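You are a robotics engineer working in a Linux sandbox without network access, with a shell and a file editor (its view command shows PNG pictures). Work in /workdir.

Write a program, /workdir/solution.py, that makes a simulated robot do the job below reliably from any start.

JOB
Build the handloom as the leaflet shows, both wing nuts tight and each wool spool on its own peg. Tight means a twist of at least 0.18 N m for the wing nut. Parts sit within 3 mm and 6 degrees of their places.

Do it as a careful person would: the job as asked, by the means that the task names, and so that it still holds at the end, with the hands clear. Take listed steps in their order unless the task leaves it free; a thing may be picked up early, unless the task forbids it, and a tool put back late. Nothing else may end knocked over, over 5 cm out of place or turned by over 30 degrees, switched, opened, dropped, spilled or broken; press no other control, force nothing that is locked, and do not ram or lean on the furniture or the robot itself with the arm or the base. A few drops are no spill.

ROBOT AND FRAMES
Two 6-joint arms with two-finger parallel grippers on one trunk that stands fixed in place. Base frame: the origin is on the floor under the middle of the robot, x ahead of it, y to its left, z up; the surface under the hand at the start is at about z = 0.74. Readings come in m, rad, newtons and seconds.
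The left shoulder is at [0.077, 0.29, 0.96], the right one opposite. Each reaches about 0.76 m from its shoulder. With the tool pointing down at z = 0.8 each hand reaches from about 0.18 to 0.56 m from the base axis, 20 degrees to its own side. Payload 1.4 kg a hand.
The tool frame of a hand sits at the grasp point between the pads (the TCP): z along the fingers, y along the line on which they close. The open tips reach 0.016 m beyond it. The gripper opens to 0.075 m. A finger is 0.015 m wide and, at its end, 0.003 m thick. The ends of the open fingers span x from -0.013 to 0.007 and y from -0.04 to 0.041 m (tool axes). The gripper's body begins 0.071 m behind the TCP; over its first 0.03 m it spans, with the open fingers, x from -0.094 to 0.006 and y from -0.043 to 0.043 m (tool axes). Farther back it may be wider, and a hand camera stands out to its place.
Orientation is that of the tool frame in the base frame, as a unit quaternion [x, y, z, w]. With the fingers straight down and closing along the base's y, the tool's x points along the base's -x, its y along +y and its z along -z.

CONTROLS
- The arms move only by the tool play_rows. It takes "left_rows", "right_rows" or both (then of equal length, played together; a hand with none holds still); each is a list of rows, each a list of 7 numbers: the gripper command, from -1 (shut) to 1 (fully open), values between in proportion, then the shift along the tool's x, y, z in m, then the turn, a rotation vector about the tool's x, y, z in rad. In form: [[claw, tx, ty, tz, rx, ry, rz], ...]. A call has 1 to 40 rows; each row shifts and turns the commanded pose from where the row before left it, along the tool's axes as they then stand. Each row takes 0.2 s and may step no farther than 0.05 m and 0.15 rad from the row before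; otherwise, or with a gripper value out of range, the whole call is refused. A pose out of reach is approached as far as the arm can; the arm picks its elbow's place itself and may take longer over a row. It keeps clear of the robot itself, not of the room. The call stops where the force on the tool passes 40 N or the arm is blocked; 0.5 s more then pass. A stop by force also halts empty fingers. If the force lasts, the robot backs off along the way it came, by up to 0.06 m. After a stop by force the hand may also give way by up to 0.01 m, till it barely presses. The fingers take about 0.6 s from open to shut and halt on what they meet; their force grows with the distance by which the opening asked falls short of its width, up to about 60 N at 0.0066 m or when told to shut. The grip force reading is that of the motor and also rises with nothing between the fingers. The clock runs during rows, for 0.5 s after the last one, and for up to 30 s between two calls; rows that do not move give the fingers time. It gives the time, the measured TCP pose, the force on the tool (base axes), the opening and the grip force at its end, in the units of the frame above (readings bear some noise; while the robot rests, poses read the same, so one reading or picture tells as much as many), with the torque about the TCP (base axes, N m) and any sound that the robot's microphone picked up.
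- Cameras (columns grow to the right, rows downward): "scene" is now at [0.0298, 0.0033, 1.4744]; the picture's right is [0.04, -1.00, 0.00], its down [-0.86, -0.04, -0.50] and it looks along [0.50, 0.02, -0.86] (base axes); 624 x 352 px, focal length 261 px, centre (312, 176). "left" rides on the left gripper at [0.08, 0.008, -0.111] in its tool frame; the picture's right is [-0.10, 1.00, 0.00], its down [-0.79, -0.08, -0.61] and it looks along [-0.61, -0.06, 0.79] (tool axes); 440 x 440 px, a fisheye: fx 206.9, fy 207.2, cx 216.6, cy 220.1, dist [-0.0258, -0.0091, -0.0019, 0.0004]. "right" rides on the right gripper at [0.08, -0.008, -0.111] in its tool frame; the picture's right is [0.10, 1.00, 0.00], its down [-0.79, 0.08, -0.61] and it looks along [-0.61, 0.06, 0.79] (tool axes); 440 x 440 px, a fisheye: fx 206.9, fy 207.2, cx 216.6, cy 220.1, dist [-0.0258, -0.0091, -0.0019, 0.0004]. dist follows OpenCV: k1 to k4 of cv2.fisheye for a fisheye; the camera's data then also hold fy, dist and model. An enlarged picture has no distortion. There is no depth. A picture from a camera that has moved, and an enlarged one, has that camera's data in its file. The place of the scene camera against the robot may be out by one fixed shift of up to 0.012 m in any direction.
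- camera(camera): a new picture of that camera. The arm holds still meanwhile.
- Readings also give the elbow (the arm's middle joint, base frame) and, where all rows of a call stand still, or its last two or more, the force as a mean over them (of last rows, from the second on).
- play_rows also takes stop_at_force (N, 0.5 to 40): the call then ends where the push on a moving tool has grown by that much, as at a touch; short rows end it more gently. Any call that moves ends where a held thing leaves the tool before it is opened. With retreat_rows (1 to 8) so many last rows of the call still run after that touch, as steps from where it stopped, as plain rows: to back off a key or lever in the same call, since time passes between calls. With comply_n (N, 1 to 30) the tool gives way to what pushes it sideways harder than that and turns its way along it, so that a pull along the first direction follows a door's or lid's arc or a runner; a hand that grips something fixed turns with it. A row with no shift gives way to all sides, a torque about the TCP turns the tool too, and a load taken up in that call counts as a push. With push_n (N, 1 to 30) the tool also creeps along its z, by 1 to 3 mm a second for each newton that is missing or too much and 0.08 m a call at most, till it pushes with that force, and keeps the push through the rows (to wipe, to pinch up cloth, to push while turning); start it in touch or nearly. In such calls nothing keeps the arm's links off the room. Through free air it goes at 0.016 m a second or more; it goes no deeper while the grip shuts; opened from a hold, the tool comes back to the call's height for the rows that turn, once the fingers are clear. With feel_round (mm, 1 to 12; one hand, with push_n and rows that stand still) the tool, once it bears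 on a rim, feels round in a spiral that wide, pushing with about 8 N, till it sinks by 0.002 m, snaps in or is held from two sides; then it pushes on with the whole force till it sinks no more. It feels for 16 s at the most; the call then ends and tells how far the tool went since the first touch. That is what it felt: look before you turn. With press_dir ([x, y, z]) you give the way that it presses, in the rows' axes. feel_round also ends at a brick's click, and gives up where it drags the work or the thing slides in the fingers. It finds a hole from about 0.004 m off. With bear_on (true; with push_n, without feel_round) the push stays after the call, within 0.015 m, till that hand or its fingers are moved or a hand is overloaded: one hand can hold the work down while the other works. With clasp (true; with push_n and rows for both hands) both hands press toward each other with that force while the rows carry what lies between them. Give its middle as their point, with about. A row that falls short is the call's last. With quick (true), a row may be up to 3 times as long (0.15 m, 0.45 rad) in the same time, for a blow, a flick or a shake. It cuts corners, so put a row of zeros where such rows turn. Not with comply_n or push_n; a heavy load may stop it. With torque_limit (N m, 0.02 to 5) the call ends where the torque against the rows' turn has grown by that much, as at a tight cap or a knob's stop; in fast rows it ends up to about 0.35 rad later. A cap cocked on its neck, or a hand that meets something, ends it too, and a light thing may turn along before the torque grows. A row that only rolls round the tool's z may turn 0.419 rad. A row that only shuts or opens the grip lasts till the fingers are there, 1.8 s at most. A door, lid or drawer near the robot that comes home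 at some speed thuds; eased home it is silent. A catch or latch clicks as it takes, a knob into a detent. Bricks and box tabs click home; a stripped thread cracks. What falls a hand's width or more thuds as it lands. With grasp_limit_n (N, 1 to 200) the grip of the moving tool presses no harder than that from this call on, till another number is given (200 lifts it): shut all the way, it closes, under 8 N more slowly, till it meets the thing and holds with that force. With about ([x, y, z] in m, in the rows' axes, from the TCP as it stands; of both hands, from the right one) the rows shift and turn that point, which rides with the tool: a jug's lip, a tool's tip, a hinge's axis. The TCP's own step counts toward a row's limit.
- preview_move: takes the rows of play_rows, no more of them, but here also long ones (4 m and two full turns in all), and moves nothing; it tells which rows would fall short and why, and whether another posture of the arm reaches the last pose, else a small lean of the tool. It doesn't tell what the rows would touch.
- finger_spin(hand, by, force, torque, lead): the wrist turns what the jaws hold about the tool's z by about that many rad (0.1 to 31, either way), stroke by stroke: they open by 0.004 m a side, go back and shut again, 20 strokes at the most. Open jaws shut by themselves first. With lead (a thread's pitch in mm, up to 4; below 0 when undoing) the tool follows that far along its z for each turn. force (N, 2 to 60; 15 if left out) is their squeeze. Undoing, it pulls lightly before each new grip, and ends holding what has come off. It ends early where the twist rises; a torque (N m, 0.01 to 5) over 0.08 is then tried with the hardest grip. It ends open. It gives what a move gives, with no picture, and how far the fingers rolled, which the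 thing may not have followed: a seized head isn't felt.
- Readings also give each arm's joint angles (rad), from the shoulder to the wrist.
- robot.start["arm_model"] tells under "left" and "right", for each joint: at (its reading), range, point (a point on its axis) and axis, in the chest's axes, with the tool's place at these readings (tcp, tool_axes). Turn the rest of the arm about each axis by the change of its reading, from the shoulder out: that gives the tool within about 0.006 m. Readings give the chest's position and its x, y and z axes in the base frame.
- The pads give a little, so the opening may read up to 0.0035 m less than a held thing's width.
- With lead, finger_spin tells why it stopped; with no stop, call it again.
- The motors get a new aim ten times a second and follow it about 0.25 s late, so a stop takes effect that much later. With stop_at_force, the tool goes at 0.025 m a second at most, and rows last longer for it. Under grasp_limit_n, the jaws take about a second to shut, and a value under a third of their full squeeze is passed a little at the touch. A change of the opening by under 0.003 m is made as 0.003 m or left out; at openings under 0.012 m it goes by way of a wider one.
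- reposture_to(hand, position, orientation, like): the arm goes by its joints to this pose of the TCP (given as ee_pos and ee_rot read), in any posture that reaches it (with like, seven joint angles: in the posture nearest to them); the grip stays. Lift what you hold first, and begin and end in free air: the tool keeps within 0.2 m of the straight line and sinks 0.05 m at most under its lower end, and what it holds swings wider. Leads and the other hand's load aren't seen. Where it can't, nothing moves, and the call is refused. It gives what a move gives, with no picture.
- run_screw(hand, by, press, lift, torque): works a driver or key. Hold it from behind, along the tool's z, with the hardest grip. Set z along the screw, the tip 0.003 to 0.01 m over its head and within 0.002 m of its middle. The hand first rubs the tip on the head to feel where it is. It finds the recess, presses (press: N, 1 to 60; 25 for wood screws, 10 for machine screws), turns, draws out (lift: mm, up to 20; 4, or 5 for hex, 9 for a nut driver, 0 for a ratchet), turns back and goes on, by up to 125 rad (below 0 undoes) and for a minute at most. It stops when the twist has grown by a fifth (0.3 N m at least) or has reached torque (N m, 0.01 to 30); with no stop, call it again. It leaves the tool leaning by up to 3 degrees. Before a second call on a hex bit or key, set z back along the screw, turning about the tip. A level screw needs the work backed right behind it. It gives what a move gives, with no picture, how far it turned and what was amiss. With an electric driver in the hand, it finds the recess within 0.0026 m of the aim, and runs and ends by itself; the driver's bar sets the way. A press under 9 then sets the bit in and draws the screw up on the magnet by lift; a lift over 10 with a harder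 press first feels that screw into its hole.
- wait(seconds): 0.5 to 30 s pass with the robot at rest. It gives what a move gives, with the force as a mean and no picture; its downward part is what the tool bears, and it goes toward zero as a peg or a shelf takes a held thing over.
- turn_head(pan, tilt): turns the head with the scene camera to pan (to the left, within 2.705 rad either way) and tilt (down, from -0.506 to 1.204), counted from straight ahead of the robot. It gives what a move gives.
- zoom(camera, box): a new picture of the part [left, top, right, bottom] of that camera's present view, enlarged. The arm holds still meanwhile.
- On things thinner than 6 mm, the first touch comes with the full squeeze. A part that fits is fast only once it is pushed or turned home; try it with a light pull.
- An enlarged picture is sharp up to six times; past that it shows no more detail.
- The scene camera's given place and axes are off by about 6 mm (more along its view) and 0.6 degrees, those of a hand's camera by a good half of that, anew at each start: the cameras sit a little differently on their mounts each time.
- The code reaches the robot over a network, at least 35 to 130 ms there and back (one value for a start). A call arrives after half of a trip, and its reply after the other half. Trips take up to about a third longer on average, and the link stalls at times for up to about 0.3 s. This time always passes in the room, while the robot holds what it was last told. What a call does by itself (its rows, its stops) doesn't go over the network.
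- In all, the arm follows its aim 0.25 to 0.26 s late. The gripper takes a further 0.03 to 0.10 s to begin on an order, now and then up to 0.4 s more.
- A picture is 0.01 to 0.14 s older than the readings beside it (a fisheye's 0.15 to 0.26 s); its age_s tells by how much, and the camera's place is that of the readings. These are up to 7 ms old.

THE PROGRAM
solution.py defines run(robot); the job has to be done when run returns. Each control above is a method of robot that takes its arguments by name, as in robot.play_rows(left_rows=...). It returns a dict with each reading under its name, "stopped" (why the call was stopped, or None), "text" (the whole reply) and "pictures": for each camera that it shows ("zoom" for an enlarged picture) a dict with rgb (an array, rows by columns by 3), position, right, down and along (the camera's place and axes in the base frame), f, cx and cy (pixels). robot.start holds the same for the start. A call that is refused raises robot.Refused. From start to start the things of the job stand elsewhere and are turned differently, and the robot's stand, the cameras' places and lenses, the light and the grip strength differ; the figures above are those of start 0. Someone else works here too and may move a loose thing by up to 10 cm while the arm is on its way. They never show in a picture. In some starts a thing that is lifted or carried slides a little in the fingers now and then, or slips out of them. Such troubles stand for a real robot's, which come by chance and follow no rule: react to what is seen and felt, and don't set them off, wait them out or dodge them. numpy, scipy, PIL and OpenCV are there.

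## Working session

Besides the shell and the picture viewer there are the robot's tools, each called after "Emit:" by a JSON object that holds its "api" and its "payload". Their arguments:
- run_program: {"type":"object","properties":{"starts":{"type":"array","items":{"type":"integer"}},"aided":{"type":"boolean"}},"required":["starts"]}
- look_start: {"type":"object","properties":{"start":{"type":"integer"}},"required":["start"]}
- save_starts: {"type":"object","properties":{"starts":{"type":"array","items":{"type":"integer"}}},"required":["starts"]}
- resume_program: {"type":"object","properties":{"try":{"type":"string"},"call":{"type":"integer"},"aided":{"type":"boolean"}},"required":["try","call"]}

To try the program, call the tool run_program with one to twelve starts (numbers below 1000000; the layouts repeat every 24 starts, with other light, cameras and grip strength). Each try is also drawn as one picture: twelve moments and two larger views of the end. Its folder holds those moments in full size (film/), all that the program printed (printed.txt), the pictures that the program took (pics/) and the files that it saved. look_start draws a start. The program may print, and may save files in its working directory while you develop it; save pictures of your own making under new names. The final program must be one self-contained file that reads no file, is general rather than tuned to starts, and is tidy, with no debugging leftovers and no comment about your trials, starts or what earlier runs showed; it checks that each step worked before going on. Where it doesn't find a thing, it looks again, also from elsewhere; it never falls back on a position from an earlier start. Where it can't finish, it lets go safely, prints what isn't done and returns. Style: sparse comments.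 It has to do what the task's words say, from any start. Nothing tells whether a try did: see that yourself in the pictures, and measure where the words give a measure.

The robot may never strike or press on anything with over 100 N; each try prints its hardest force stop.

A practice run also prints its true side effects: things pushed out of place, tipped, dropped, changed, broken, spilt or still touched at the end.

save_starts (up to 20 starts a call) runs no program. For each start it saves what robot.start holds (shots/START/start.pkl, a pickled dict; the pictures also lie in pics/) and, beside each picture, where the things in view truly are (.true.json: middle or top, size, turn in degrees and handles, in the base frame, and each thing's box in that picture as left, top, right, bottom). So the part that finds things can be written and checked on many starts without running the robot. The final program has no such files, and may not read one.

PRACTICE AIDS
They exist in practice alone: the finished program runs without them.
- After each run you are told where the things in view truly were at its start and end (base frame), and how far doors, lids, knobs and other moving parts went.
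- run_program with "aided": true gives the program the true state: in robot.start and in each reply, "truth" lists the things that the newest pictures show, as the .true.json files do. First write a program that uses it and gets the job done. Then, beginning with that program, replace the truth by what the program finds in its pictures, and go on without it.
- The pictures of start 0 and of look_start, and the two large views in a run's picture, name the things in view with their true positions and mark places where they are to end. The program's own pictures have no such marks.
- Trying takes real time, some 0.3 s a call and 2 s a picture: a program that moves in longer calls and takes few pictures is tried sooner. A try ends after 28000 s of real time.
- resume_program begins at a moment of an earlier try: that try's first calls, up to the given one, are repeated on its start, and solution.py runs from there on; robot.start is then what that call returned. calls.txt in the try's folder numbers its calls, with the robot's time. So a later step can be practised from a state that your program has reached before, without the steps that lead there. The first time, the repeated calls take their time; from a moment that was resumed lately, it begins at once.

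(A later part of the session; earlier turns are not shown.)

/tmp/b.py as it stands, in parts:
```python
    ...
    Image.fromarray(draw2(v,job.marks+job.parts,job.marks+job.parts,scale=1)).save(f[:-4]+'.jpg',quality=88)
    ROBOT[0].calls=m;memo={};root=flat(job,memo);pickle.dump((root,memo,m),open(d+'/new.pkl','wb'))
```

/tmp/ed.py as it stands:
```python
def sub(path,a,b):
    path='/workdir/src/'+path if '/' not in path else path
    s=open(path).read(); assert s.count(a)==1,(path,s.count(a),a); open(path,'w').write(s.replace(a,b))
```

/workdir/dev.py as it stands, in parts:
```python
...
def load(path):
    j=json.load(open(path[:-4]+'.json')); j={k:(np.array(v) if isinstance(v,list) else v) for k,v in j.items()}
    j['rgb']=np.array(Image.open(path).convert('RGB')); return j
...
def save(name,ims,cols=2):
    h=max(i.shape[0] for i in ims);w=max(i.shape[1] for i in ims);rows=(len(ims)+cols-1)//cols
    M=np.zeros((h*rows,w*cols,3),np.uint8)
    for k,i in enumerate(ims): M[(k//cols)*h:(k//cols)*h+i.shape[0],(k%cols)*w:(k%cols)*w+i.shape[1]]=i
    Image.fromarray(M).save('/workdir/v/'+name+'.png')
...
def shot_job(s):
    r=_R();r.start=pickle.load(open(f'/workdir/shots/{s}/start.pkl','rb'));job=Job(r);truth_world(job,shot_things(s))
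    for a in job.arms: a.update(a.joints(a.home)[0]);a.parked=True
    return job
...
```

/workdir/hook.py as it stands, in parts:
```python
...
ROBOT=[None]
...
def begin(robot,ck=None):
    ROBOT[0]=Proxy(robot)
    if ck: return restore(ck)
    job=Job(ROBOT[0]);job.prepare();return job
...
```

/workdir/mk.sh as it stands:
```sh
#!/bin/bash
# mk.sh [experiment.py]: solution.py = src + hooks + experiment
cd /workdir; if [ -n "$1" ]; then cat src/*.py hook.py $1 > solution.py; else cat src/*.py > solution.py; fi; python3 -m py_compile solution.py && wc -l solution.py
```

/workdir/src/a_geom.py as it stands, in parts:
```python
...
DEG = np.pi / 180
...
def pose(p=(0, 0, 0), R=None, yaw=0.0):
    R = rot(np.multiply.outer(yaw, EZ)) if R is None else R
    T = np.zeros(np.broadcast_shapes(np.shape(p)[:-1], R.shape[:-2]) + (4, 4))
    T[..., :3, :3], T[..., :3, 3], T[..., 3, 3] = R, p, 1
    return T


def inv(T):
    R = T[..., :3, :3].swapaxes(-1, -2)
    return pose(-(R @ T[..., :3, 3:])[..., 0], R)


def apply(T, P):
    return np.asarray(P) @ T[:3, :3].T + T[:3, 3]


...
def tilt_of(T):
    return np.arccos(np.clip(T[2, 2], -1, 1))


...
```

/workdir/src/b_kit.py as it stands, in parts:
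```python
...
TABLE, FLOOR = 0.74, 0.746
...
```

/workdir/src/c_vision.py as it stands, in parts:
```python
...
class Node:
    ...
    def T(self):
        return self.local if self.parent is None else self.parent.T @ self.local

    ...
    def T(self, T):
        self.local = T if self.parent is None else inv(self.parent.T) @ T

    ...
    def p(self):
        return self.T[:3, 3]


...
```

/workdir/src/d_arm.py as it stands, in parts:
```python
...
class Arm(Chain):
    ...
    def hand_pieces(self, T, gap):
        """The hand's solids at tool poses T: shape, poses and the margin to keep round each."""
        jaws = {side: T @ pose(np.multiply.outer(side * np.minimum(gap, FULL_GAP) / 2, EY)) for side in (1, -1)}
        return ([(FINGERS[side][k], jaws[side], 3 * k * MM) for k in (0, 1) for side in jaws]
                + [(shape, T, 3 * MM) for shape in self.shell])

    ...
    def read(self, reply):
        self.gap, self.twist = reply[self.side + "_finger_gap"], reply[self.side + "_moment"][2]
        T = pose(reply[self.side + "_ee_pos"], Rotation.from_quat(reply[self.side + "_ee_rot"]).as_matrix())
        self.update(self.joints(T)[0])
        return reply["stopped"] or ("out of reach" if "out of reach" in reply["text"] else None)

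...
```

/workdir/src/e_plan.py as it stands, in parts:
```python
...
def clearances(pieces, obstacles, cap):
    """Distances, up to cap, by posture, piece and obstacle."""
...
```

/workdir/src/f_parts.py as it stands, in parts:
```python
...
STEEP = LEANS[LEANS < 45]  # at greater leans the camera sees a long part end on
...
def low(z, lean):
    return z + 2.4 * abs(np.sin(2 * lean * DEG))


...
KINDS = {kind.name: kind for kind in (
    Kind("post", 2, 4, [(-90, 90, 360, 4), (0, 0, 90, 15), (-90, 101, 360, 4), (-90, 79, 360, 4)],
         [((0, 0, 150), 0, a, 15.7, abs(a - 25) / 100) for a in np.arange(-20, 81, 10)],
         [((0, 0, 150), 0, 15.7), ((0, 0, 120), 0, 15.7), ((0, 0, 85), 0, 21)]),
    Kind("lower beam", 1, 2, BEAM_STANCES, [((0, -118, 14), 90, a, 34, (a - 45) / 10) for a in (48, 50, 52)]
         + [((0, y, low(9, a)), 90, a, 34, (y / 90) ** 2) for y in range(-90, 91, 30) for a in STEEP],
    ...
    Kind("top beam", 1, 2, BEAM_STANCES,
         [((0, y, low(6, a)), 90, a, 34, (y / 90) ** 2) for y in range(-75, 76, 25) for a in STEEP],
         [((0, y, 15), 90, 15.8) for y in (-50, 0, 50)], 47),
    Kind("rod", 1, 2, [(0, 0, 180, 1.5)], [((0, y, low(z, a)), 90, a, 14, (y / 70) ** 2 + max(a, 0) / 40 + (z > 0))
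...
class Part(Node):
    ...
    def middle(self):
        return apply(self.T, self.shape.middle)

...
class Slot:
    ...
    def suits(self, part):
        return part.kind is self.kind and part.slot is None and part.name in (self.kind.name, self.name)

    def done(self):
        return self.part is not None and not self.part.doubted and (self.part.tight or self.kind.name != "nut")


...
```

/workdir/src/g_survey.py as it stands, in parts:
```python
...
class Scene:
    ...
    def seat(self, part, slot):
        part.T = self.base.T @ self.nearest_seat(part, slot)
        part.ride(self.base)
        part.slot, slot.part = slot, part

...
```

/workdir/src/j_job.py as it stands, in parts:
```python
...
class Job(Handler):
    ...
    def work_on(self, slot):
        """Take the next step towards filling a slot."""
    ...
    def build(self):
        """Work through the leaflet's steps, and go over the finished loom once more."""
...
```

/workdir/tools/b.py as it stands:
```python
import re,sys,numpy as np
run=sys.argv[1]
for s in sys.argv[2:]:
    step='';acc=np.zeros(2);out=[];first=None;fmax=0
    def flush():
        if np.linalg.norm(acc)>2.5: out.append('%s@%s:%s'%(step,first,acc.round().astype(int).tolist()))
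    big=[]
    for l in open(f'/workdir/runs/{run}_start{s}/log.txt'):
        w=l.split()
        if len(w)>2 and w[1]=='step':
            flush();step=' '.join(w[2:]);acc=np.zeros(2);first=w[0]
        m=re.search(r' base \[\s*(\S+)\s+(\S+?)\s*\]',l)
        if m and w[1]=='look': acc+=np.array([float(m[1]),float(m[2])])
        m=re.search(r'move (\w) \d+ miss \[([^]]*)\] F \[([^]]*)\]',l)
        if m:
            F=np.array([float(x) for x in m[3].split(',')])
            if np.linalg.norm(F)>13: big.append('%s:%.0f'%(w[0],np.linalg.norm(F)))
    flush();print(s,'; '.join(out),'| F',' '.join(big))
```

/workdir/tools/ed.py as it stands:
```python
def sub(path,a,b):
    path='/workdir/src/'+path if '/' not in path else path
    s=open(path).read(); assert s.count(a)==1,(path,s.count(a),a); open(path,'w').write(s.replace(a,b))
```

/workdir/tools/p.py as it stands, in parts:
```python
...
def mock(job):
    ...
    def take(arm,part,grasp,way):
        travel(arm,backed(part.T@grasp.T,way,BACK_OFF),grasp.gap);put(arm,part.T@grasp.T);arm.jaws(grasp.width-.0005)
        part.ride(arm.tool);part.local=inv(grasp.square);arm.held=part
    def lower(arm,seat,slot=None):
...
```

```bash
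cd /workdir && cat > /tmp/p4.py <<'E'
exec(open('/tmp/p.py').read().split("def dry")[0])
rng=np.random.default_rng(1)
for s in map(int,sys.argv[1:]):
  for name in ('lower beam','top beam'):
    job=shot_job(s);notes=[];job.note=lambda *a:notes.append(a);mock(job)
    for slot in job.slots:
        ps=[p for p in job.parts if slot.suits(p)]
        if slot.name==name: break
        ps[0].T=job.base.T@slot.seats[0];job.seat(ps[0],slot)
    part=ps[0];others=[n for n in job.marks+job.parts if n is not part]
    if rng.random()<0.5: part.T=pose(part.p,yaw=np.pi/2+rng.normal()*0.05)@part.kind.stances[1].T
    else:
      for k in range(500):
        part.T=pose(apply(job.tray.T,[rng.uniform(-.14,.14),rng.uniform(-.3,.3),.006]),yaw=rng.uniform(0,6.3))@part.kind.stances[1].T
        if clearances([(part.shape,part.T[None],0)],others,0.02).min()>0: break
    t1=time.time();txt='%s %s tilt %.0f at %s: '%(s,slot.name,tilt_of(part.T)/DEG,((part.middle()-job.base.p)*1e3).round())
    try:
        for k in range(6):
            if slot.part: break
            job.work_on(slot);job.work_on(slot)
    except Setback as e: notes.append(('FAIL',str(e)))
    print(txt,' '.join((n[2][0]+n[3]+('('+n[4]+')' if n[4] not in slot.name else '')) if n[0]=='plan' else 'down:'+str((n[1]*1e3).round())+n[2] if n[0]=='set down' else str(n) if n[0]=='FAIL' else '' for n in notes),'ok' if slot.part else 'NOT','%.0fs'%(time.time()-t1),flush=True)
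E
sed -i 's/part.ride(arm.tool);part.local=inv(grasp.square);arm.held=part/arm.source=arm.tool.T;arm.width=grasp.width;part.ride(arm.tool);part.local=inv(grasp.square);arm.held=part/' /tmp/p.py
(timeout 550 ./py /tmp/p4.py 0 1 2 3 > /tmp/o1 2>&1 &  timeout 550 ./py /tmp/p4.py 4 5 11 13 > /tmp/o2 2>&1; wait); cat /tmp/o1 /tmp/o2
```

```text
0 lower beam tilt 90 at [  75. -254.   17.]:  r34.6  down:[ 281. -436.  752.]tip 47 cost 0.5 24.0 r7.1  down:[ 485. -430.  740.]tip 0 cost 1.0 1.0 r1.0  ok 20s
0 top beam tilt 90 at [128.  -1.  25.]:  l34.7  down:[520. 488. 752.]tip 47 cost 0.7 24.0 ('FAIL', 'no way to bring the top beam') NOT 8s
1 lower beam tilt 90 at [  76. -290.   17.]:  r35.4  down:[ 381. -536.  752.]tip 47 cost 1.1 24.0 r7.8  down:[ 425. -569.  740.]tip 0 cost 1.0 1.8 r1.8  ok 19s
1 top beam tilt 90 at [104. 217.  17.]:  l34.6  down:[542. 385. 752.]tip 47 cost 0.5 24.0 ('FAIL', 'no way to bring the top beam') NOT 9s
2 lower beam tilt 90 at [  55. -226.   17.]:  r13.6  down:[ 411. -513.  752.]tip 47 cost 2.5 1.2 r1.2  ok 11s
2 top beam tilt 90 at [ 92. 167.  17.]:  l34.7  down:[535. 395. 752.]tip 47 cost 0.7 24.0 ('FAIL', 'no way to bring the top beam') NOT 8s
3 lower beam tilt 90 at [  43. -158.   17.]:  r31.7  down:[ 639. -444.  757.]tip 90 cost 1.1 24.0 r30.8  down:[ 639. -444.  757.]tip 90 cost 1.4 24.0 r30.8  down:[ 639. -444.  757.]tip 90 cost 1.4 24.0 r30.8  down:[ 639. -444.  757.]tip 90 cost 1.4 24.0 r30.8  down:[ 639. -444.  757.]tip 90 cost 1.4 24.0 r30.8  down:[ 639. -444.  757.]tip 90 cost 1.4 24.0 NOT 54s
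3 top beam tilt 90 at [ 79. 175.  17.]:  l34.6  down:[634. 524. 752.]tip 47 cost 0.5 24.0 ('FAIL', 'no way to bring the top beam') NOT 7s
4 lower beam tilt 90 at [  76. -290.   17.]:  r14.4  down:[ 411. -513.  752.]tip 47 cost 2.5 1.2 r1.2  ok 11s
4 top beam tilt 90 at [  69. -223.   17.]:  r34.5  down:[ 570. -517.  752.]tip 47 cost 0.5 24.0 ('FAIL', 'no way to bring the top beam') NOT 9s
5 lower beam tilt 90 at [  55. -226.   17.]:  r34.6  down:[ 331. -476.  752.]tip 47 cost 0.6 24.0 r7.1  down:[ 495. -470.  740.]tip 0 cost 1.0 1.0 r1.0  ok 17s
5 top beam tilt 90 at [110. 182.  17.]:  l34.5  down:[570. 488. 752.]tip 47 cost 0.5 24.0 ('FAIL', 'no way to bring the top beam') NOT 7s
11 lower beam tilt 90 at [  43. -158.   17.]:  r30.8  down:[ 430. -579.  757.]tip 90 cost 0.8 24.0 r12.9  down:[ 421. -563.  752.]tip 47 cost 0.8 2.1 r2.1  ok 20s
11 top beam tilt 90 at [200. 183.  17.]:  l32.1  down:[625. 383. 757.]tip 90 cost 1.9 24.0 l30.4  down:[625. 383. 757.]tip 90 cost 1.2 24.0 l30.4  down:[625. 383. 757.]tip 90 cost 1.2 24.0 l30.4  down:[625. 383. 757.]tip 90 cost 1.2 24.0 l30.4  down:[625. 383. 757.]tip 90 cost 1.2 24.0 l30.4  down:[625. 383. 757.]tip 90 cost 1.2 24.0 NOT 36s
13 lower beam tilt 90 at [198.  -1.  25.]:  l30.2  down:[575. 430. 757.]tip 90 cost 2.0 24.0 l29.7  down:[575. 390. 757.]tip 90 cost 0.8 24.0 l29.6  down:[575. 390. 757.]tip 90 cost 0.8 24.0 l29.6  down:[575. 390. 757.]tip 90 cost 0.8 24.0 l29.6  down:[575. 390. 757.]tip 90 cost 0.8 24.0 l29.6  down:[575. 390. 757.]tip 90 cost 0.8 24.0 NOT 55s
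13 top beam tilt 90 at [115. 181.  17.]:  l34.5  down:[570. 438. 752.]tip 47 cost 0.5 24.0 ('FAIL', 'no way to bring the top beam') NOT 6s
```

```bash
cd /workdir && ./L 037 35 555 640 200 | grep -E "plan|find|SETB|gap |set down|deliver" | grep -v move; ./L 037 44 410 500 200 | grep -E "plan|find|SETB|gap |set down|deliver"| grep -v move; cat > /tmp/t1.py <<'E'
from dev import *
job=shot_job(0);arm=job.arms[0]
for k in KINDS.values():
    g=k.grasps;T=pose((0.5,0,TABLE))@k.stances[1 if k.name=='post' else 0].T@g.T
    d=clearances(arm.hand_pieces(T,g.gap),[job.table],0.01).min((1,2))
    print(k.name,(d*1e3).round(1)[:40])
E
./py /tmp/t1.py; cat /tmp/p3.py
```

```text
555 gap 0.0333 34.0
559 deliver 0.0 0
560 SETBACK top beam the right arm fell short: stopped in row 8 (right hand): the held thing left the tool; the commanded pose is now the measured one
570 find top beam 0.80 [546.0, -102.0, 762.0, 0]
570 plan top beam right 0.3 top beam [546.29 -102.18 753.75] [0 25. 8.18] [0 537.3 -843.39] skew 0 0
588 gap 0.0333 34.0
592 deliver 0.0 0
639 plan left wing nut right 1.3 nut [392.7 -525.69 740.05] [0 0 13.5] [0 422.62 -906.31] skew 0 0
413 gap 0.0333 34.0
414 SETBACK top beam the right arm fell short: stopped in row 14 (right hand): the held thing left the tool; the commanded pose is now the measured one
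424 find top beam 0.77 [518.0, 26.0, 762.0, 0]
424 plan top beam right 0.3 top beam [517.65 26.12 753.7] [0 25. 8.36] [0 642.79 -766.04] skew 0 0
438 gap 0.0333 34.0
442 deliver 0.0 0
483 plan left wing nut right 1.8 nut [337.63 -178.66 745.84] [0 0 13.5] [0 537.3 -843.39] skew 0 1
494 gap 0.0395 41.0
497 deliver 0.8 1
post [10. 10. 10. 10. 10. 10. 10. 10. 10. 10. 10.]
lower beam [6.  6.  6.  3.4 3.4 3.4 3.5 3.4 3.4 3.4 3.4 3.4 3.4 3.4 3.4 3.5 3.4 3.4 3.4 3.4 3.4 3.4 3.4 3.4 3.5 3.4 3.4 3.4 3.4 3.4 3.4 3.4 3.4 3.5 3.4 3.4 3.4 3.4 3.4 3.4]
top beam [0.4 0.4 0.4 0.5 0.4 0.4 0.4 0.4 0.4 0.4 0.4 0.4 0.5 0.4 0.4 0.4 0.4 0.4 0.4 0.4 0.4 0.5 0.4 0.4 0.4 0.4 0.4 0.4 0.4 0.4 0.5 0.4 0.4 0.4 0.4 0.4 0.4 0.4 0.4 0.5]
rod [0.4 0.4 0.4 0.5 0.4 0.4 0.4 0.4 0.4 3.9 3.9 3.9 4.  3.9 3.9 3.9 3.9 3.9 0.4 0.4 0.4 0.5 0.4 0.4 0.4 0.4 0.4 3.9 3.9 3.9 4.  3.9 3.9 3.9 3.9 3.9 0.4 0.4 0.4 0.5]
spool [10.  10.  10.  10.  10.  10.  10.  10.  10.  10.  10.  -5.6 10.  10.  10.  10.  10.  10.  10.  10.  10.  10.  10.   2.4]
bracket [  2.4   2.4   2.4   2.5   2.4   2.4   2.4   2.4   2.4   2.4  -1.6 -22.4   2.4   2.4   2.4   2.5   2.4   2.4   2.4   2.4   2.4   2.4  -1.6 -22.4   4.4   4.4   4.4   4.5   4.4   4.4   4.4   4.4   4.4
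   4.4   0.4 -21.7   4.4   4.4   4.4   4.5]
nut [  2.2   2.2   2.2   2.3   2.2   2.2   2.2   2.2   2.2   2.2  -1.8 -22.6   6.4   6.9   7.5   7.8   7.1   6.5   6.1   5.7   5.6   5.5   1.6 -20.1   8.9   9.4  10.   10.    9.6   9.    8.6   8.2   8.1
   8.    4.1 -17.6   8.9   9.4  10.   10. ]
# parts moved by 5-10 cm: is there a plan?
from dev import *
Scene.note=lambda *a:None
rng=np.random.default_rng(int(sys.argv[1]))
for it in range(int(sys.argv[2])):
    s=int(rng.integers(24));job=shot_job(s)
    k=int(rng.choice([3,4,7,8,9,10,11,12]));slot=job.slots[k]
    cand=[p for p in job.parts if slot.suits(p)]
    if not cand: continue
    part=cand[rng.integers(len(cand))]
    for sl in job.slots[:k]:
        ps=[p for p in job.parts if sl.suits(p) and p is not part]
        if ps: ps[0].T=job.base.T@sl.seats[0];job.seat(ps[0],sl)
    T0=part.T
    for t in range(50):
        a,r=rng.uniform(0,2*np.pi),rng.uniform(.05,.1)
        T=pose((r*np.cos(a),r*np.sin(a),0))@T0
        rel=apply(inv(job.tray.T),T[:3,3]);T[2,3]=FLOOR if abs(rel[0])<.17 and abs(rel[1])<.365 else TABLE
        if rel[0]<-.195: continue
        d=clearances([(part.shape,raised(T,np.array([0.001,0.01])),0)],[n for n in job.obstacles(part) if n not in(job.table,job.floor)],.02).min()
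        if d>0.003: break
    else: continue
    part.T=T;t0=time.time()
    plan=job.plan(slot,[part]) or job.clear_way(slot,[part])
    print(s,slot.name,(T0[:2,3]*1e3).round(),(T[:2,3]*1e3).round(),'yaw %.0f d %.0f'%(yaw_of(T)/DEG,d*1e3),('%.1f'%job.cost+(' other' if plan[1] is not part else '')) if plan else 'FAIL','%.0fs'%(time.time()-t0),flush=True)
```

```bash
cd /workdir && cat > /tmp/e3.py <<'E'
exec(open('/tmp/ed.py').read())
sub('f_parts.py','''         [((0, y, low(6, a)), 90, a, 34, (y / 90) ** 2) for y in range(-75, 76, 25) for a in STEEP],
''','''         [((0, y, low(z, a)), 90, a, 34, (y / 90) ** 2 + (z > 6)) for y in range(-75, 76, 25) for z in (6, 8.5) for a in STEEP],
''')
E
python3 /tmp/e3.py; cat > /tmp/p5.py <<'E'
# long parts lying anywhere near, in any stance
exec(open('/tmp/p.py').read().split("def dry")[0])
rng=np.random.default_rng(int(sys.argv[1]))
for it in range(int(sys.argv[2])):
    s=int(rng.integers(24));name,st=eval(sys.argv[3])[it%len(eval(sys.argv[3]))]
    job=shot_job(s);notes=[];job.note=lambda *a:notes.append(a);mock(job)
    for slot in job.slots:
        ps=[p for p in job.parts if slot.suits(p)]
        if slot.name==name: break
        ps[0].T=job.base.T@slot.seats[0];job.seat(ps[0],slot)
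    part=ps[0];others=[n for n in job.marks+job.parts if n is not part];p0=part.p.copy()
    for p in ps[1:]: p.name='x'
    for k in range(2000):
        xy=p0[:2]+rng.normal(0,.07,2) if rng.random()<.5 else apply(job.tray.T,[rng.uniform(-.14,.14),rng.uniform(-.3,.3),0])[:2]
        rel=apply(inv(job.tray.T),np.r_[xy,0])
        if rel[0]<-.195: continue
        part.T=pose(np.r_[xy,FLOOR if abs(rel[0])<.17 and abs(rel[1])<.365 else TABLE],yaw=rng.uniform(0,6.3))@part.kind.stances[st].T
        if clearances([(part.shape,part.T[None],0)],others+[job.leaflet],0.02).min()>0.001: break
    else: continue
    t1=time.time();txt='%s %s/%d at %s: '%(s,slot.name,st,((part.middle())*1e3).round())
    try:
        for k in range(4):
            if slot.part: break
            job.work_on(slot);job.work_on(slot)
    except Setback as e: notes.append(('FAIL',str(e)))
    print(txt,' '.join((n[2][0]+n[3]+('('+n[4]+')' if n[4] not in slot.name else '')) if n[0]=='plan' else 'down:'+n[2].replace('cost ','') if n[0]=='set down' else str(n) if n[0]=='FAIL' else '' for n in notes).replace('  ',' '),'ok' if slot.part else 'NOT','%.0fs'%(time.time()-t1),flush=True)
E
(timeout 500 ./py /tmp/p5.py 1 32 "[('lower beam',0),('top beam',0),('heddle rod',0),('left post',0)]" > /tmp/o1 2>&1 &  timeout 500 ./py /tmp/p5.py 2 20 "[('lower beam',1),('top beam',1)]" > /tmp/o2 2>&1; wait); cat /tmp/o1 /tmp/o2
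```

```text
11 lower beam/0 at [ 476. -335.  757.]:  r3.7  ok 1s
12 top beam/0 at [ 423. -131.  754.]:  r2.3  ok 1s
14 heddle rod/0 at [ 447. -185.  753.]:  r1.9  ok 3s
16 left post/0 at [ 358. -137.  759.]:  l0.8  ok 3s
2 lower beam/0 at [ 450. -271.  757.]:  l3.0  ok 2s
22 top beam/0 at [525. 175. 754.]:  l2.3  ok 1s
12 heddle rod/0 at [ 397. -382.  747.]:  r1.8  ok 2s
13 left post/0 at [328. 229. 759.]:  l2.6  ok 3s
6 lower beam/0 at [ 448. -375.  757.]:  r30.1 down:tip 0 1.0 24.0 r9.1 down:tip 0 0.5 1.8 l1.8  ok 27s
1 top beam/0 at [ 515. -246.  754.]:  ('FAIL', 'no way to bring the top beam') NOT 10s
10 heddle rod/0 at [ 415. -259.  753.]:  r1.8  ok 3s
10 left post/0 at [348. 254. 759.]:  l0.4  ok 3s
4 lower beam/0 at [419. 119. 757.]:  l9.4 down:tip 0 1.0 1.0 l1.0  ok 11s
7 top beam/0 at [475. 168. 754.]:  r2.3  ok 1s
22 heddle rod/0 at [ 313. -459.  747.]:  r1.8  ok 2s
1 left post/0 at [ 521. -352.  759.]:  r4.8 down:tip 0 0.1 0.3 r0.1  ok 6s
12 lower beam/0 at [423. 261. 757.]:  l7.2 down:tip 0 1.0 1.1 l1.1  ok 10s
6 top beam/0 at [ 471. -299.  754.]:  r2.8  ok 1s
8 heddle rod/0 at [ 459. -271.  753.]:  r2.0  ok 2s
1 left post/0 at [451. 151. 759.]:  l4.5 down:tip 0 0.0 0.1 l0.1  ok 5s
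4 lower beam/0 at [ 445. -325.  757.]:  r1.6(rod) down:tip 0 0.8 1.8 r7.1 down:tip 0 1.0 1.0 r1.0  ok 21s
6 top beam/0 at [ 436. -360.  754.]:  r2.4  ok 2s
1 heddle rod/0 at [ 517. -342.  753.]:  r2.2  ok 2s
2 left post/0 at [ 459. -317.  759.]:  r1.3  ok 3s
1 lower beam/0 at [487. 153. 757.]:  l1.2  ok 1s
15 top beam/0 at [ 423. -258.  754.]:  r2.5(nut) down:tip 0 1.8 1.2 r4.1  ok 11s
18 heddle rod/0 at [ 409. -381.  753.]:  r1.9  ok 3s
22 left post/0 at [335. 242. 759.]:  l4.5 down:tip 0 0.0 0.1 l0.1  ok 6s
3 lower beam/0 at [599. 261. 757.]:  l1.3  ok 1s
6 top beam/0 at [ 465. -295.  754.]:  r2.8  ok 1s
17 heddle rod/0 at [ 339. -392.  747.]:  r1.8  ok 2s
3 left post/0 at [481. 300. 759.]:  l6.5 down:tip 0 0.5 1.7 l0.1  ok 6s
20 lower beam/1 at [ 453. -143.  763.]:  l32.9 down:tip 90 0.7 24.0 l34.5 down:tip 47 0.5 24.0 l1.0  ok 29s
6 top beam/1 at [ 418. -354.  763.]:  r13.5 down:tip 47 1.2 2.3 r2.3  ok 8s
15 lower beam/1 at [ 422. -369.  763.]:  r12.6 down:tip 47 0.8 1.8 r1.8  ok 11s
12 top beam/1 at [435. 356. 763.]:  l34.6 down:tip 47 0.5 24.0 l2.3  ok 9s
7 lower beam/1 at [ 484. -239.  763.]:  r14.2 down:tip 47 1.7 1.8 r1.8  ok 11s
17 top beam/1 at [454. 279. 763.]:  l34.5 down:tip 47 0.5 24.0 ('FAIL', 'no way to bring the top beam') NOT 11s
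4 lower beam/1 at [495. 255. 763.]:  l34.6 down:tip 47 0.5 24.0 l1.0  ok 10s
6 top beam/1 at [498.  61. 763.]:  l34.8 down:tip 47 0.8 24.0 l3.4  ok 7s
6 lower beam/1 at [ 491. -384.  763.]:  r36.2 down:tip 47 1.2 24.0 r9.1 down:tip 0 0.5 1.8 l1.8  ok 28s
16 top beam/1 at [408. 235. 763.]:  l33.7 down:tip 90 1.2 24.0 l34.6 down:tip 47 0.6 24.0 l2.3  ok 15s
10 lower beam/1 at [414. 229. 763.]:  l13.0 down:tip 47 1.7 1.3 l1.3  ok 10s
0 top beam/1 at [ 416. -133.  763.]:  r13.0 down:tip 47 0.7 2.3 r2.3  ok 8s
12 lower beam/1 at [ 451. -138.  763.]:  r34.6 down:tip 47 0.6 24.0 r7.1 down:tip 0 1.0 1.0 r1.0  ok 19s
3 top beam/1 at [504. 206. 763.]:  l30.0 down:tip 90 1.0 24.0 l34.5 down:tip 47 0.5 24.0 ('FAIL', 'no way to bring the top beam') NOT 15s
14 lower beam/1 at [425. 277. 763.]:  l13.7 down:tip 47 2.4 1.2 l1.2  ok 10s
15 top beam/1 at [450. 208. 763.]:  l14.2 down:tip 47 1.9 2.3 l2.3  ok 9s
4 lower beam/1 at [ 486. -199.  763.]:  ('FAIL', 'no way to bring the lower beam') NOT 9s
2 top beam/1 at [ 432. -325.  763.]:  r13.9 down:tip 47 1.5 2.3 r2.3  ok 9s
22 lower beam/1 at [382. 127. 763.]:  r14.2 down:tip 47 1.3 1.1 r1.1  ok 21s
3 top beam/1 at [ 509. -181.  763.]:  r34.5 down:tip 47 0.5 24.0 r2.7  ok 8s
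```

```bash
cd /workdir && ls x; tail -n 12 $(ls -t x/*.py | sed -n 4,6p); sed -n 150,160p runs/038_start47/calls.txt | cut -c1-120
```

```text
drop.py
e1.py
e2.py
e3.py
e4.py
e5.py
e6.py
e7.py
e8.py
e9.py
full.py
inj.py
inj1.py
inj2.py
keep.py
t1.py
==> x/drop.py <==
    for name in names:
        slot=[s for s in job.slots if s.name==name][0]
        try:
            checkpoint(job,name);job.fetch(slot)
            arm=[a for a in job.arms if a.held][0];DROP[0]=int(rng.integers(4,13))
            job.deliver(arm,slot)
        except Setback as why: log('SETBACK',name,why)
        DROP[0]=None
        try:
            job.recover();checkpoint(job,'after '+name)
        except Setback as why: log('SETBACK',name,why)
    print('done')

==> x/keep.py <==
        xs=np.linspace(0.38,0.19,39);Ts=[pose((x,y,z))@G for x in xs]
        r=robot.preview_move(left_rows=rows([raised(Ts[0],.1)]+Ts))
        log(y,z,yaw,lean,r['text'][:900])
        Q,room=arm.joints(np.array(Ts));d=clearances(arm.pieces(Q,.075),[job.room[0]],.1)[:,:,0]
        log([(k+2,round(d[k].min()*1e3),int(d[k].argmin())) for k in range(0,39,2)])
    G=grip((0,0,0),0,40);G[:3,3]=0
    for x in (0.345,0.335,0.325,0.315):
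        for z in (0.9,0.86,0.83,0.81):
            T=pose((x,0.1,z))@G;arm.play([T]*3)
            d=clearances(arm.pieces(arm.q[None],.075),[job.room[0]],.1)[0,:,0]
            log(x,z,dd(T,arm.unfold(arm.q)[1]),'%.0f'%(d.min()*1e3),ROBOT[0].last['left_force'],ROBOT[0].text[:200].replace('\n',' | '))
        arm.play([pose((x,0.1,.93))@G])

==> x/t1.py <==
        log(tag,dd(arm.aim,arm.unfold(arm.q)[1]),arm.q.tolist(),ROBOT[0].last['stopped'],'|',ROBOT[0].text[:400].split('time_s')[0])
    for name,d in (('up',[0,0,0.02,0,0,0]),('out',[0.01,-0.04,0,0,0,0])):
        arm.go_home();A=arm.aim
        P=[moved(A,np.array(d)*k) for k in range(1,13)]
        log([(arm.joints(T)[0][[2,3]].round(2).tolist(),round(float(arm.joints(T)[1]),2)) for T in P])
        log(ROBOT[0].preview_move(right_rows=[[1]+(A[:3,:3].T@d[:3]).tolist()+[0,0,0]]*12)['text'])
        arm.play(P);show(name);arm.play(P[::-1]+[A]);show('back')
    arm.go_home();A=arm.aim@turned(EY,-50*DEG);arm.play([A]);log(arm.joints(A))
    for k in range(1,60):
        T=pose(np.array([0.003,-0.0095,0])*k)@A
        if arm.joints(T)[1]<0.35: arm.play([T]*2);log(k,'room %.2f'%arm.joints(T)[1]);show('far')
        if arm.joints(T)[1]<-0.25: break
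150 238.8 s reposture_to
151 238.9 s camera
152 239.0 s zoom
153 239.1 s zoom
154 239.3 s zoom
155 239.4 s zoom
156 239.5 s zoom
157 239.6 s zoom
158 260.2 s camera
159 260.3 s zoom
160 260.4 s zoom
```

```bash
cd /workdir && cat > x/r1.py <<'E'
@guarded
def run(robot):
    job=begin(robot,'/workdir/runs/038_start47/new.pkl')
    for a in job.arms: a.robot=ROBOT[0]
    job.slots=job.slots[:3]
    job.stale=False
    try: job.build()
    finally: print([s.name for s in job.slots if not s.done()],sum(s.setbacks for s in job.slots),ROBOT[0].calls)
E
./mk.sh x/r1.py
```

```text
2221 solution.py
```

Emit:
{"api": "resume_program", "payload": {"try": "038_start47", "call": 157, "aided": true}}

```text
start 47: the program ran to its end; ended at 240 s after 0 calls; force stops 0; side effects: none; picture: runs/039_start47/film.png
truly, at the start (base frame, m): loom post middle [0.504, -0.34, 0.846], turned -90.0 degrees; forked bracket middle [0.586, 0.059, 0.756], turned -27.0 degrees; loom post middle [0.576, -0.34, 0.846], turned -90.0 degrees; forked bracket middle [0.497, 0.119, 0.756], turned 28.0 degrees; thick lower beam middle [0.578, -0.14, 0.765], turned -90.0 degrees; heddle rod middle [0.455, -0.459, 0.761], turned 0.0 degrees; dark top beam middle [0.508, -0.14, 0.762], turned -90.0 degrees; red wool spool middle [0.682, 0.117, 0.765], turned 104.0 degrees; blue wool spool middle [0.341, 0.186, 0.771], turned -173.0 degrees; cream wool spool middle [0.406, 0.205, 0.771], turned 88.0 degrees; orange wool spool middle [0.319, 0.12, 0.771], turned 134.0 degrees; wing nut middle [0.314, -0.337, 0.756], turned 79.0 degrees; wing nut middle [0.513, -0.392, 0.756], turned 43.0 degrees; loom base middle [0.38, -0.14, 0.774], turned -90.0 degrees; blue tray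 middle [0.455, -0.14, 0.753], turned -90.0 degrees
truly, at the end (base frame, m): loom post middle [0.42, -0.24, 0.851], turned -90.0 degrees; forked bracket middle [0.528, 0.027, 0.756], turned -30.0 degrees; loom post middle [0.42, -0.04, 0.851], turned -90.0 degrees; forked bracket middle [0.497, 0.119, 0.756], turned 28.0 degrees; thick lower beam middle [0.547, -0.142, 0.771], turned -91.0 degrees; heddle rod middle [0.455, -0.459, 0.761], turned 0.0 degrees; dark top beam middle [0.507, -0.139, 0.762], turned -90.0 degrees; red wool spool middle [0.682, 0.117, 0.765], turned 104.0 degrees; blue wool spool middle [0.341, 0.186, 0.771], turned -173.0 degrees; cream wool spool middle [0.406, 0.205, 0.771], turned 88.0 degrees; orange wool spool middle [0.319, 0.12, 0.771], turned 134.0 degrees; wing nut middle [0.314, -0.337, 0.756], turned 79.0 degrees; wing nut middle [0.513, -0.392, 0.756], turned 43.0 degrees
EXC ModuleNotFoundError("No module named 'dev'")
```

```bash
cd /workdir && sed -i "s/    ROBOT\[0\].calls=m;memo={}/    job.robot=job.arms[0].robot=job.arms[1].robot=object.__new__(Proxy);ROBOT[0].calls=m;memo={}/; s/for d,n,name in \[\(.*\)\]:$/for d,n,name in [\1][:1]:/" /tmp/b.py && ./py /tmp/b.py && python3 -c "
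import pickle;pickle.load(open('/workdir/runs/038_start47/new.pkl','rb'));print('ok')"
```

```text
038_start47 50s lower beam 0.87/183 [ 2.1 1.2 -0.5] tilt 90.0/90 [('lower beam', '0.79')]
ok
```

Emit:
{"api": "resume_program", "payload": {"try": "038_start47", "call": 157, "aided": true}}

```text
start 47: the program ran to its end; ended at 1898 s after 446 calls; force stops 0; side effects: none; picture: runs/040_start47/film.png
truly, at the start (base frame, m): loom post middle [0.504, -0.34, 0.846], turned -90.0 degrees; forked bracket middle [0.586, 0.059, 0.756], turned -27.0 degrees; loom post middle [0.576, -0.34, 0.846], turned -90.0 degrees; forked bracket middle [0.497, 0.119, 0.756], turned 28.0 degrees; thick lower beam middle [0.578, -0.14, 0.765], turned -90.0 degrees; heddle rod middle [0.455, -0.459, 0.761], turned 0.0 degrees; dark top beam middle [0.508, -0.14, 0.762], turned -90.0 degrees; red wool spool middle [0.682, 0.117, 0.765], turned 104.0 degrees; blue wool spool middle [0.341, 0.186, 0.771], turned -173.0 degrees; cream wool spool middle [0.406, 0.205, 0.771], turned 88.0 degrees; orange wool spool middle [0.319, 0.12, 0.771], turned 134.0 degrees; wing nut middle [0.314, -0.337, 0.756], turned 79.0 degrees; wing nut middle [0.513, -0.392, 0.756], turned 43.0 degrees; loom base middle [0.38, -0.14, 0.774], turned -90.0 degrees; blue tray middle [0.455, -0.14, 0.753], turned -90.0 degrees
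truly, at the end (base frame, m): loom post middle [0.42, -0.24, 0.851], turned -90.0 degrees; forked bracket middle [0.528, 0.027, 0.756], turned -30.0 degrees; loom post middle [0.42, -0.04, 0.851], turned -90.0 degrees; forked bracket middle [0.497, 0.119, 0.756], turned 28.0 degrees; thick lower beam middle [0.577, -0.621, 0.759], turned -122.0 degrees; heddle rod middle [0.455, -0.459, 0.761], turned 0.0 degrees; dark top beam middle [0.506, -0.139, 0.762], turned -91.0 degrees; red wool spool middle [0.682, 0.117, 0.765], turned 104.0 degrees; blue wool spool middle [0.341, 0.186, 0.771], turned -173.0 degrees; cream wool spool middle [0.406, 0.205, 0.771], turned 88.0 degrees; orange wool spool middle [0.319, 0.12, 0.771], turned 134.0 degrees; wing nut middle [0.314, -0.337, 0.756], turned 79.0 degrees; wing nut middle [0.513, -0.392, 0.756], turned 43.0 degrees; loom base middle [0.38, -0.14, 0.774], turned -90.0 degrees; blue tray middle [0.455, -0.14, 0.753], turned -90.0 degrees; loom leaflet middle [0.766, -0.166, 0.873], turned -85.0 degrees
giving up: the lower beam is not where it was
['lower beam'] 12 603
```

```bash
cd /workdir; ./L 040 47 0 9999 210 | grep -E "plan|find|SETB|gap 0|set down|deliver|SOUND|STOP" | grep -v move | head -70
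```

```text
157 plan lower beam right 35.5 lower beam [554.23 -156.48 770.52] [1.35 -51.55 10.85] [965.93 258.82 0] skew 0 0
174 gap 0.0215 21.7
178 deliver inf 0
178 set down [591.66 -630.55 752.41] tip 47 cost 0.7 24.0
196 find lower beam 0.44 [634.0, -581.0, 751.0, 0]
196 SETBACK lower beam the lower beam is not where it was
205 find lower beam 0.46 [590.0, -627.0, 760.0, 90]
212 find lower beam 0.47 [590.0, -627.0, 760.0, 90]
216 SETBACK lower beam the lower beam is not where it was
225 find lower beam 0.47 [590.0, -627.0, 760.0, 90]
232 find lower beam 0.47 [590.0, -627.0, 760.0, 90]
235 find lower beam 0.34 [595.0, -340.0, 783.0, 90]
240 find lower beam 0.00 None
245 find lower beam 0.38 [536.0, -335.0, 786.0, 90]
251 find lower beam 0.00 None
257 find lower beam 0.52 [647.0, -583.0, 757.0, 90]
262 find lower beam 0.00 None
267 find lower beam 0.60 [366.0, -159.0, 789.0, 90]
272 find lower beam 0.00 None
278 find lower beam 0.00 None
283 find lower beam 0.00 None
288 find lower beam 0.57 [475.0, -174.0, 789.0, 90]
293 find lower beam 0.00 None
293 SETBACK lower beam the lower beam is not to be found
302 find lower beam 0.47 [591.0, -627.0, 760.0, 90]
309 find lower beam 0.48 [590.0, -627.0, 760.0, 90]
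313 SETBACK lower beam the lower beam is not where it was
322 find lower beam 0.46 [590.0, -627.0, 760.0, 90]
329 find lower beam 0.47 [590.0, -627.0, 760.0, 90]
332 find lower beam 0.00 None
337 find lower beam 0.00 None
342 find lower beam 0.36 [644.0, -222.0, 765.0, 0]
348 find lower beam 0.00 None
354 find lower beam 0.53 [648.0, -580.0, 757.0, 90]
359 find lower beam 0.00 None
364 find lower beam 0.60 [366.0, -159.0, 789.0, 90]
369 find lower beam 0.00 None
374 find lower beam 0.00 None
379 find lower beam 0.00 None
384 find lower beam 0.56 [476.0, -174.0, 789.0, 90]
389 find lower beam 0.00 None
389 SETBACK lower beam the lower beam is not to be found
398 find lower beam 0.47 [590.0, -627.0, 760.0, 90]
405 find lower beam 0.48 [590.0, -627.0, 760.0, 90]
409 SETBACK lower beam the lower beam is not in its seat
419 find lower beam 0.47 [591.0, -627.0, 760.0, 90]
426 find lower beam 0.47 [586.0, -642.0, 757.0, 90]
429 find lower beam 0.00 None
434 find lower beam 0.00 None
439 find lower beam 0.37 [641.0, -200.0, 765.0, 0]
445 find lower beam 0.00 None
451 find lower beam 0.53 [646.0, -583.0, 757.0, 90]
456 find lower beam 0.00 None
461 find lower beam 0.58 [394.0, -159.0, 789.0, 90]
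466 find lower beam 0.00 None
471 find lower beam 0.00 None
476 find lower beam 0.00 None
481 find lower beam 0.49 [473.0, -197.0, 791.0, 90]
486 find lower beam 0.00 None
486 SETBACK lower beam the lower beam is not to be found
495 find lower beam 0.47 [590.0, -627.0, 760.0, 90]
502 find lower beam 0.48 [590.0, -627.0, 760.0, 90]
506 SETBACK lower beam the lower beam is not in its seat
516 find lower beam 0.48 [591.0, -627.0, 760.0, 90]
523 find lower beam 0.46 [590.0, -627.0, 760.0, 90]
526 find lower beam 0.34 [595.0, -340.0, 783.0, 90]
531 find lower beam 0.00 None
536 find lower beam 0.35 [641.0, -201.0, 765.0, 0]
542 find lower beam 0.00 None
548 find lower beam 0.55 [647.0, -583.0, 757.0, 90]
```

```bash
cd /workdir && ./L 040 47 176 197 230 | grep -v " loom "; ls runs/040_start47/o | head -20 | tr '\n' ' '; python3 -c "
from PIL import Image
import glob
fs=sorted(glob.glob('runs/040_start47/o/01[89]*.jpg'))
ims=[Image.open(f) for f in fs[-3:]];print(fs)
W=max(i.width for i in ims);M=Image.new('RGB',(W,660*len(ims)))
for k,i in enumerate(ims): M.paste(i,(0,660*k))
M.resize((W*2//3,440*len(ims))).save('v/a.png')"
```

```text
178 locate base 0.93 0.93 [1.7 0.67] 0.0
178 look r agree 0.94 tool [0 -0.1 -1.1 -0.1 0 0] base [1.02 0.5] held 459/1.00 d[-4.3 0 0.7 -0.2 0 0.1] est-true [17.2 -15.1 0.6] tilt 91.6/92
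178 deliver inf 0
178 set down [591.66 -630.55 752.41] tip 47 cost 0.7 24.0
179 move r 2 miss [-3. -0.5 -8.2 -0.2 1. 0.1] F [-2.29, -0.45, -3.3] gap 21.5
180 move r 34 miss [-5.9 -1.1 -7.2 0.2 1.4 -0.6] F [-0.81, 1.05, 1.32] gap 21.5
183 locate base 0.93 0.93 [0.71 0.19] -0.0
183 look r agree 0.94 tool [1.5 1.4 0.1 0.1 0 0.1] base [0.68 0.03] held 300/0.96 d[0.8 0 4. 0 -2.9 0] est-true [22.3 -14.1 0.6] tilt 48.4/49
184 move r 9 miss [0.5 -1.4 3.8 -0.2 -0.3 -0.1] F [-7.15, 7.9, 3.69] gap 21.5
187 locate base 0.93 0.93 [-0.05 0.11] 0.0
187 look r agree 0.94 tool [0.1 -1.1 1.1 -0.3 -0.3 0] base [0.16 -0.01] held 279/0.95 d[-1.3 0.5 -0.3 -1.8 0.3 -0.7] est-true [20.2 -17.5 2.1] tilt 44.3/47
187 down 2.3933605310675343
188 move r 4 miss [3.4 -2.9 10.1 -0.7 -1.1 0.3] F [-7.42, 6.75, 3.55] gap 21.5
191 locate base 0.92 0.92 [-0.2 0.12] 0.0
191 look r agree 0.93 tool [0.8 -0.1 0.7 -0.2 -0.2 0.1] base [0.02 0.03] held 278/0.95 d[-0.4 -0.1 0.5 0.1 0.2 0] est-true [23.3 -14.9 2.] tilt 45.5/48
191 down 2.39718079050677
194 move r 10 miss [0.1 -0.5 -4.7 0 0.4 -0.3] F [6.22, -6.19, -3.28] gap 35.4
196 find lower beam 0.44 [634.0, -581.0, 751.0, 0]
196 look r agree 0.48 tool [1.7 0.8 -0.1 0 0 0.2] base [0 0] lower beam 332/0.53 d[-3. 0.4 0 0 0 -0.9]est-true [23.4 -16.7 -8.2] tilt 0.0/35
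196 SETBACK lower beam the lower beam is not where it was
197 move r 17 miss [0 -1.6 -3.6 0.2 -0.3 0] F [2.35, -5.71, 1.88] gap 35.4
0161.jpg 0164.jpg 0167.jpg 0170.jpg 0173.jpg 0178.jpg 0183.jpg 0187.jpg 0191.jpg 0196.jpg 0205_s.jpg 0205_s.pkl 0212_s.jpg 0212_s.pkl 0216.jpg 0225_s.jpg 0225_s.pkl 0232_s.jpg 0232_s.pkl 0235.jpg ['runs/040_start47/o/0183.jpg', 'runs/040_start47/o/0187.jpg', 'runs/040_start47/o/0191.jpg', 'runs/040_start47/o/0196.jpg']
```

View /workdir/v/a.png

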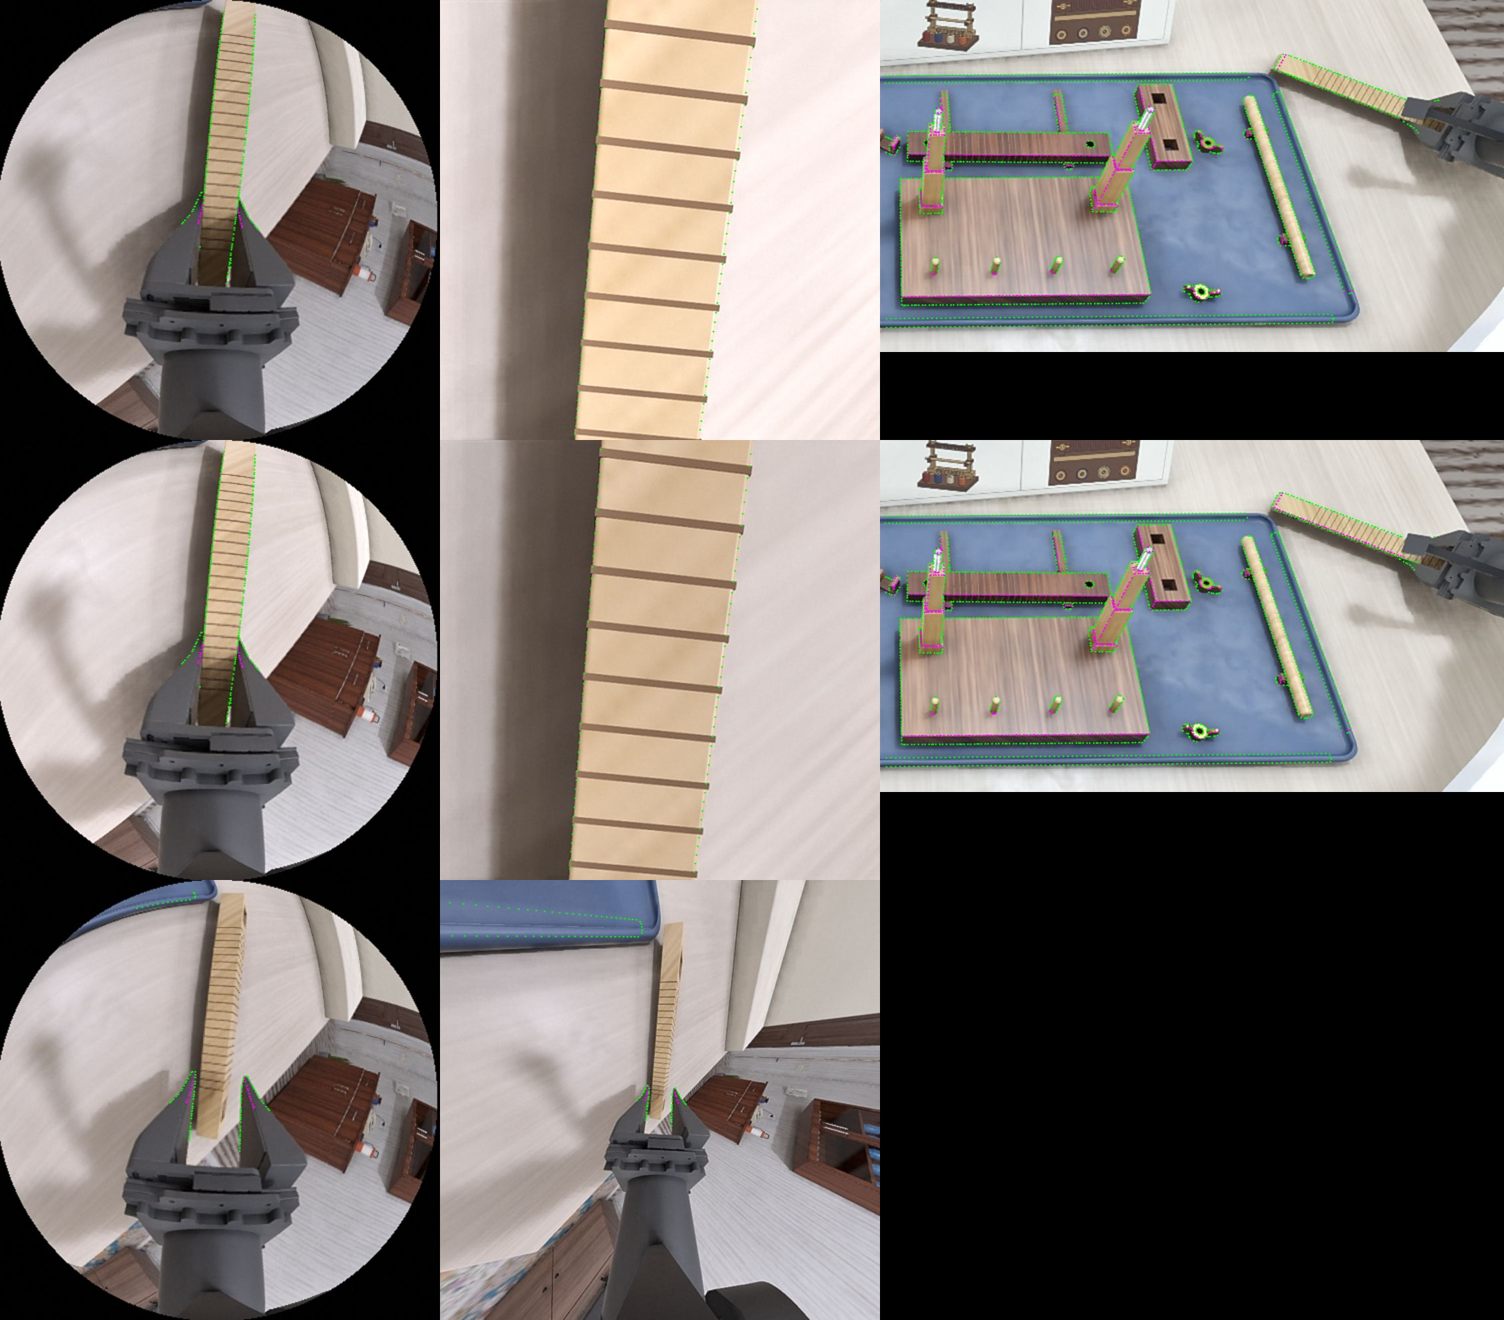

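```bash
cd /workdir && python3 -c "
import pickle
from PIL import Image
r=pickle.load(open('runs/040_start47/o/0205_s.pkl','rb'));print([t for t in r[-1] if 'lower' in t['name']])
im=Image.open('runs/040_start47/o/0205_s.jpg');print(im.size);im.crop((900,50,1500,600)).resize((1200,1100)).save('v/a.png')"
```

```text
[{'name': 'thick lower beam', 'centre': [0.577, -0.621, 0.759], 'size': [0.25, 0.034, 0.022], 'yaw': -122.0, 'tilt': 35, 'foot_top_z': [0.74, 0.777]}]
(1500, 770)
```

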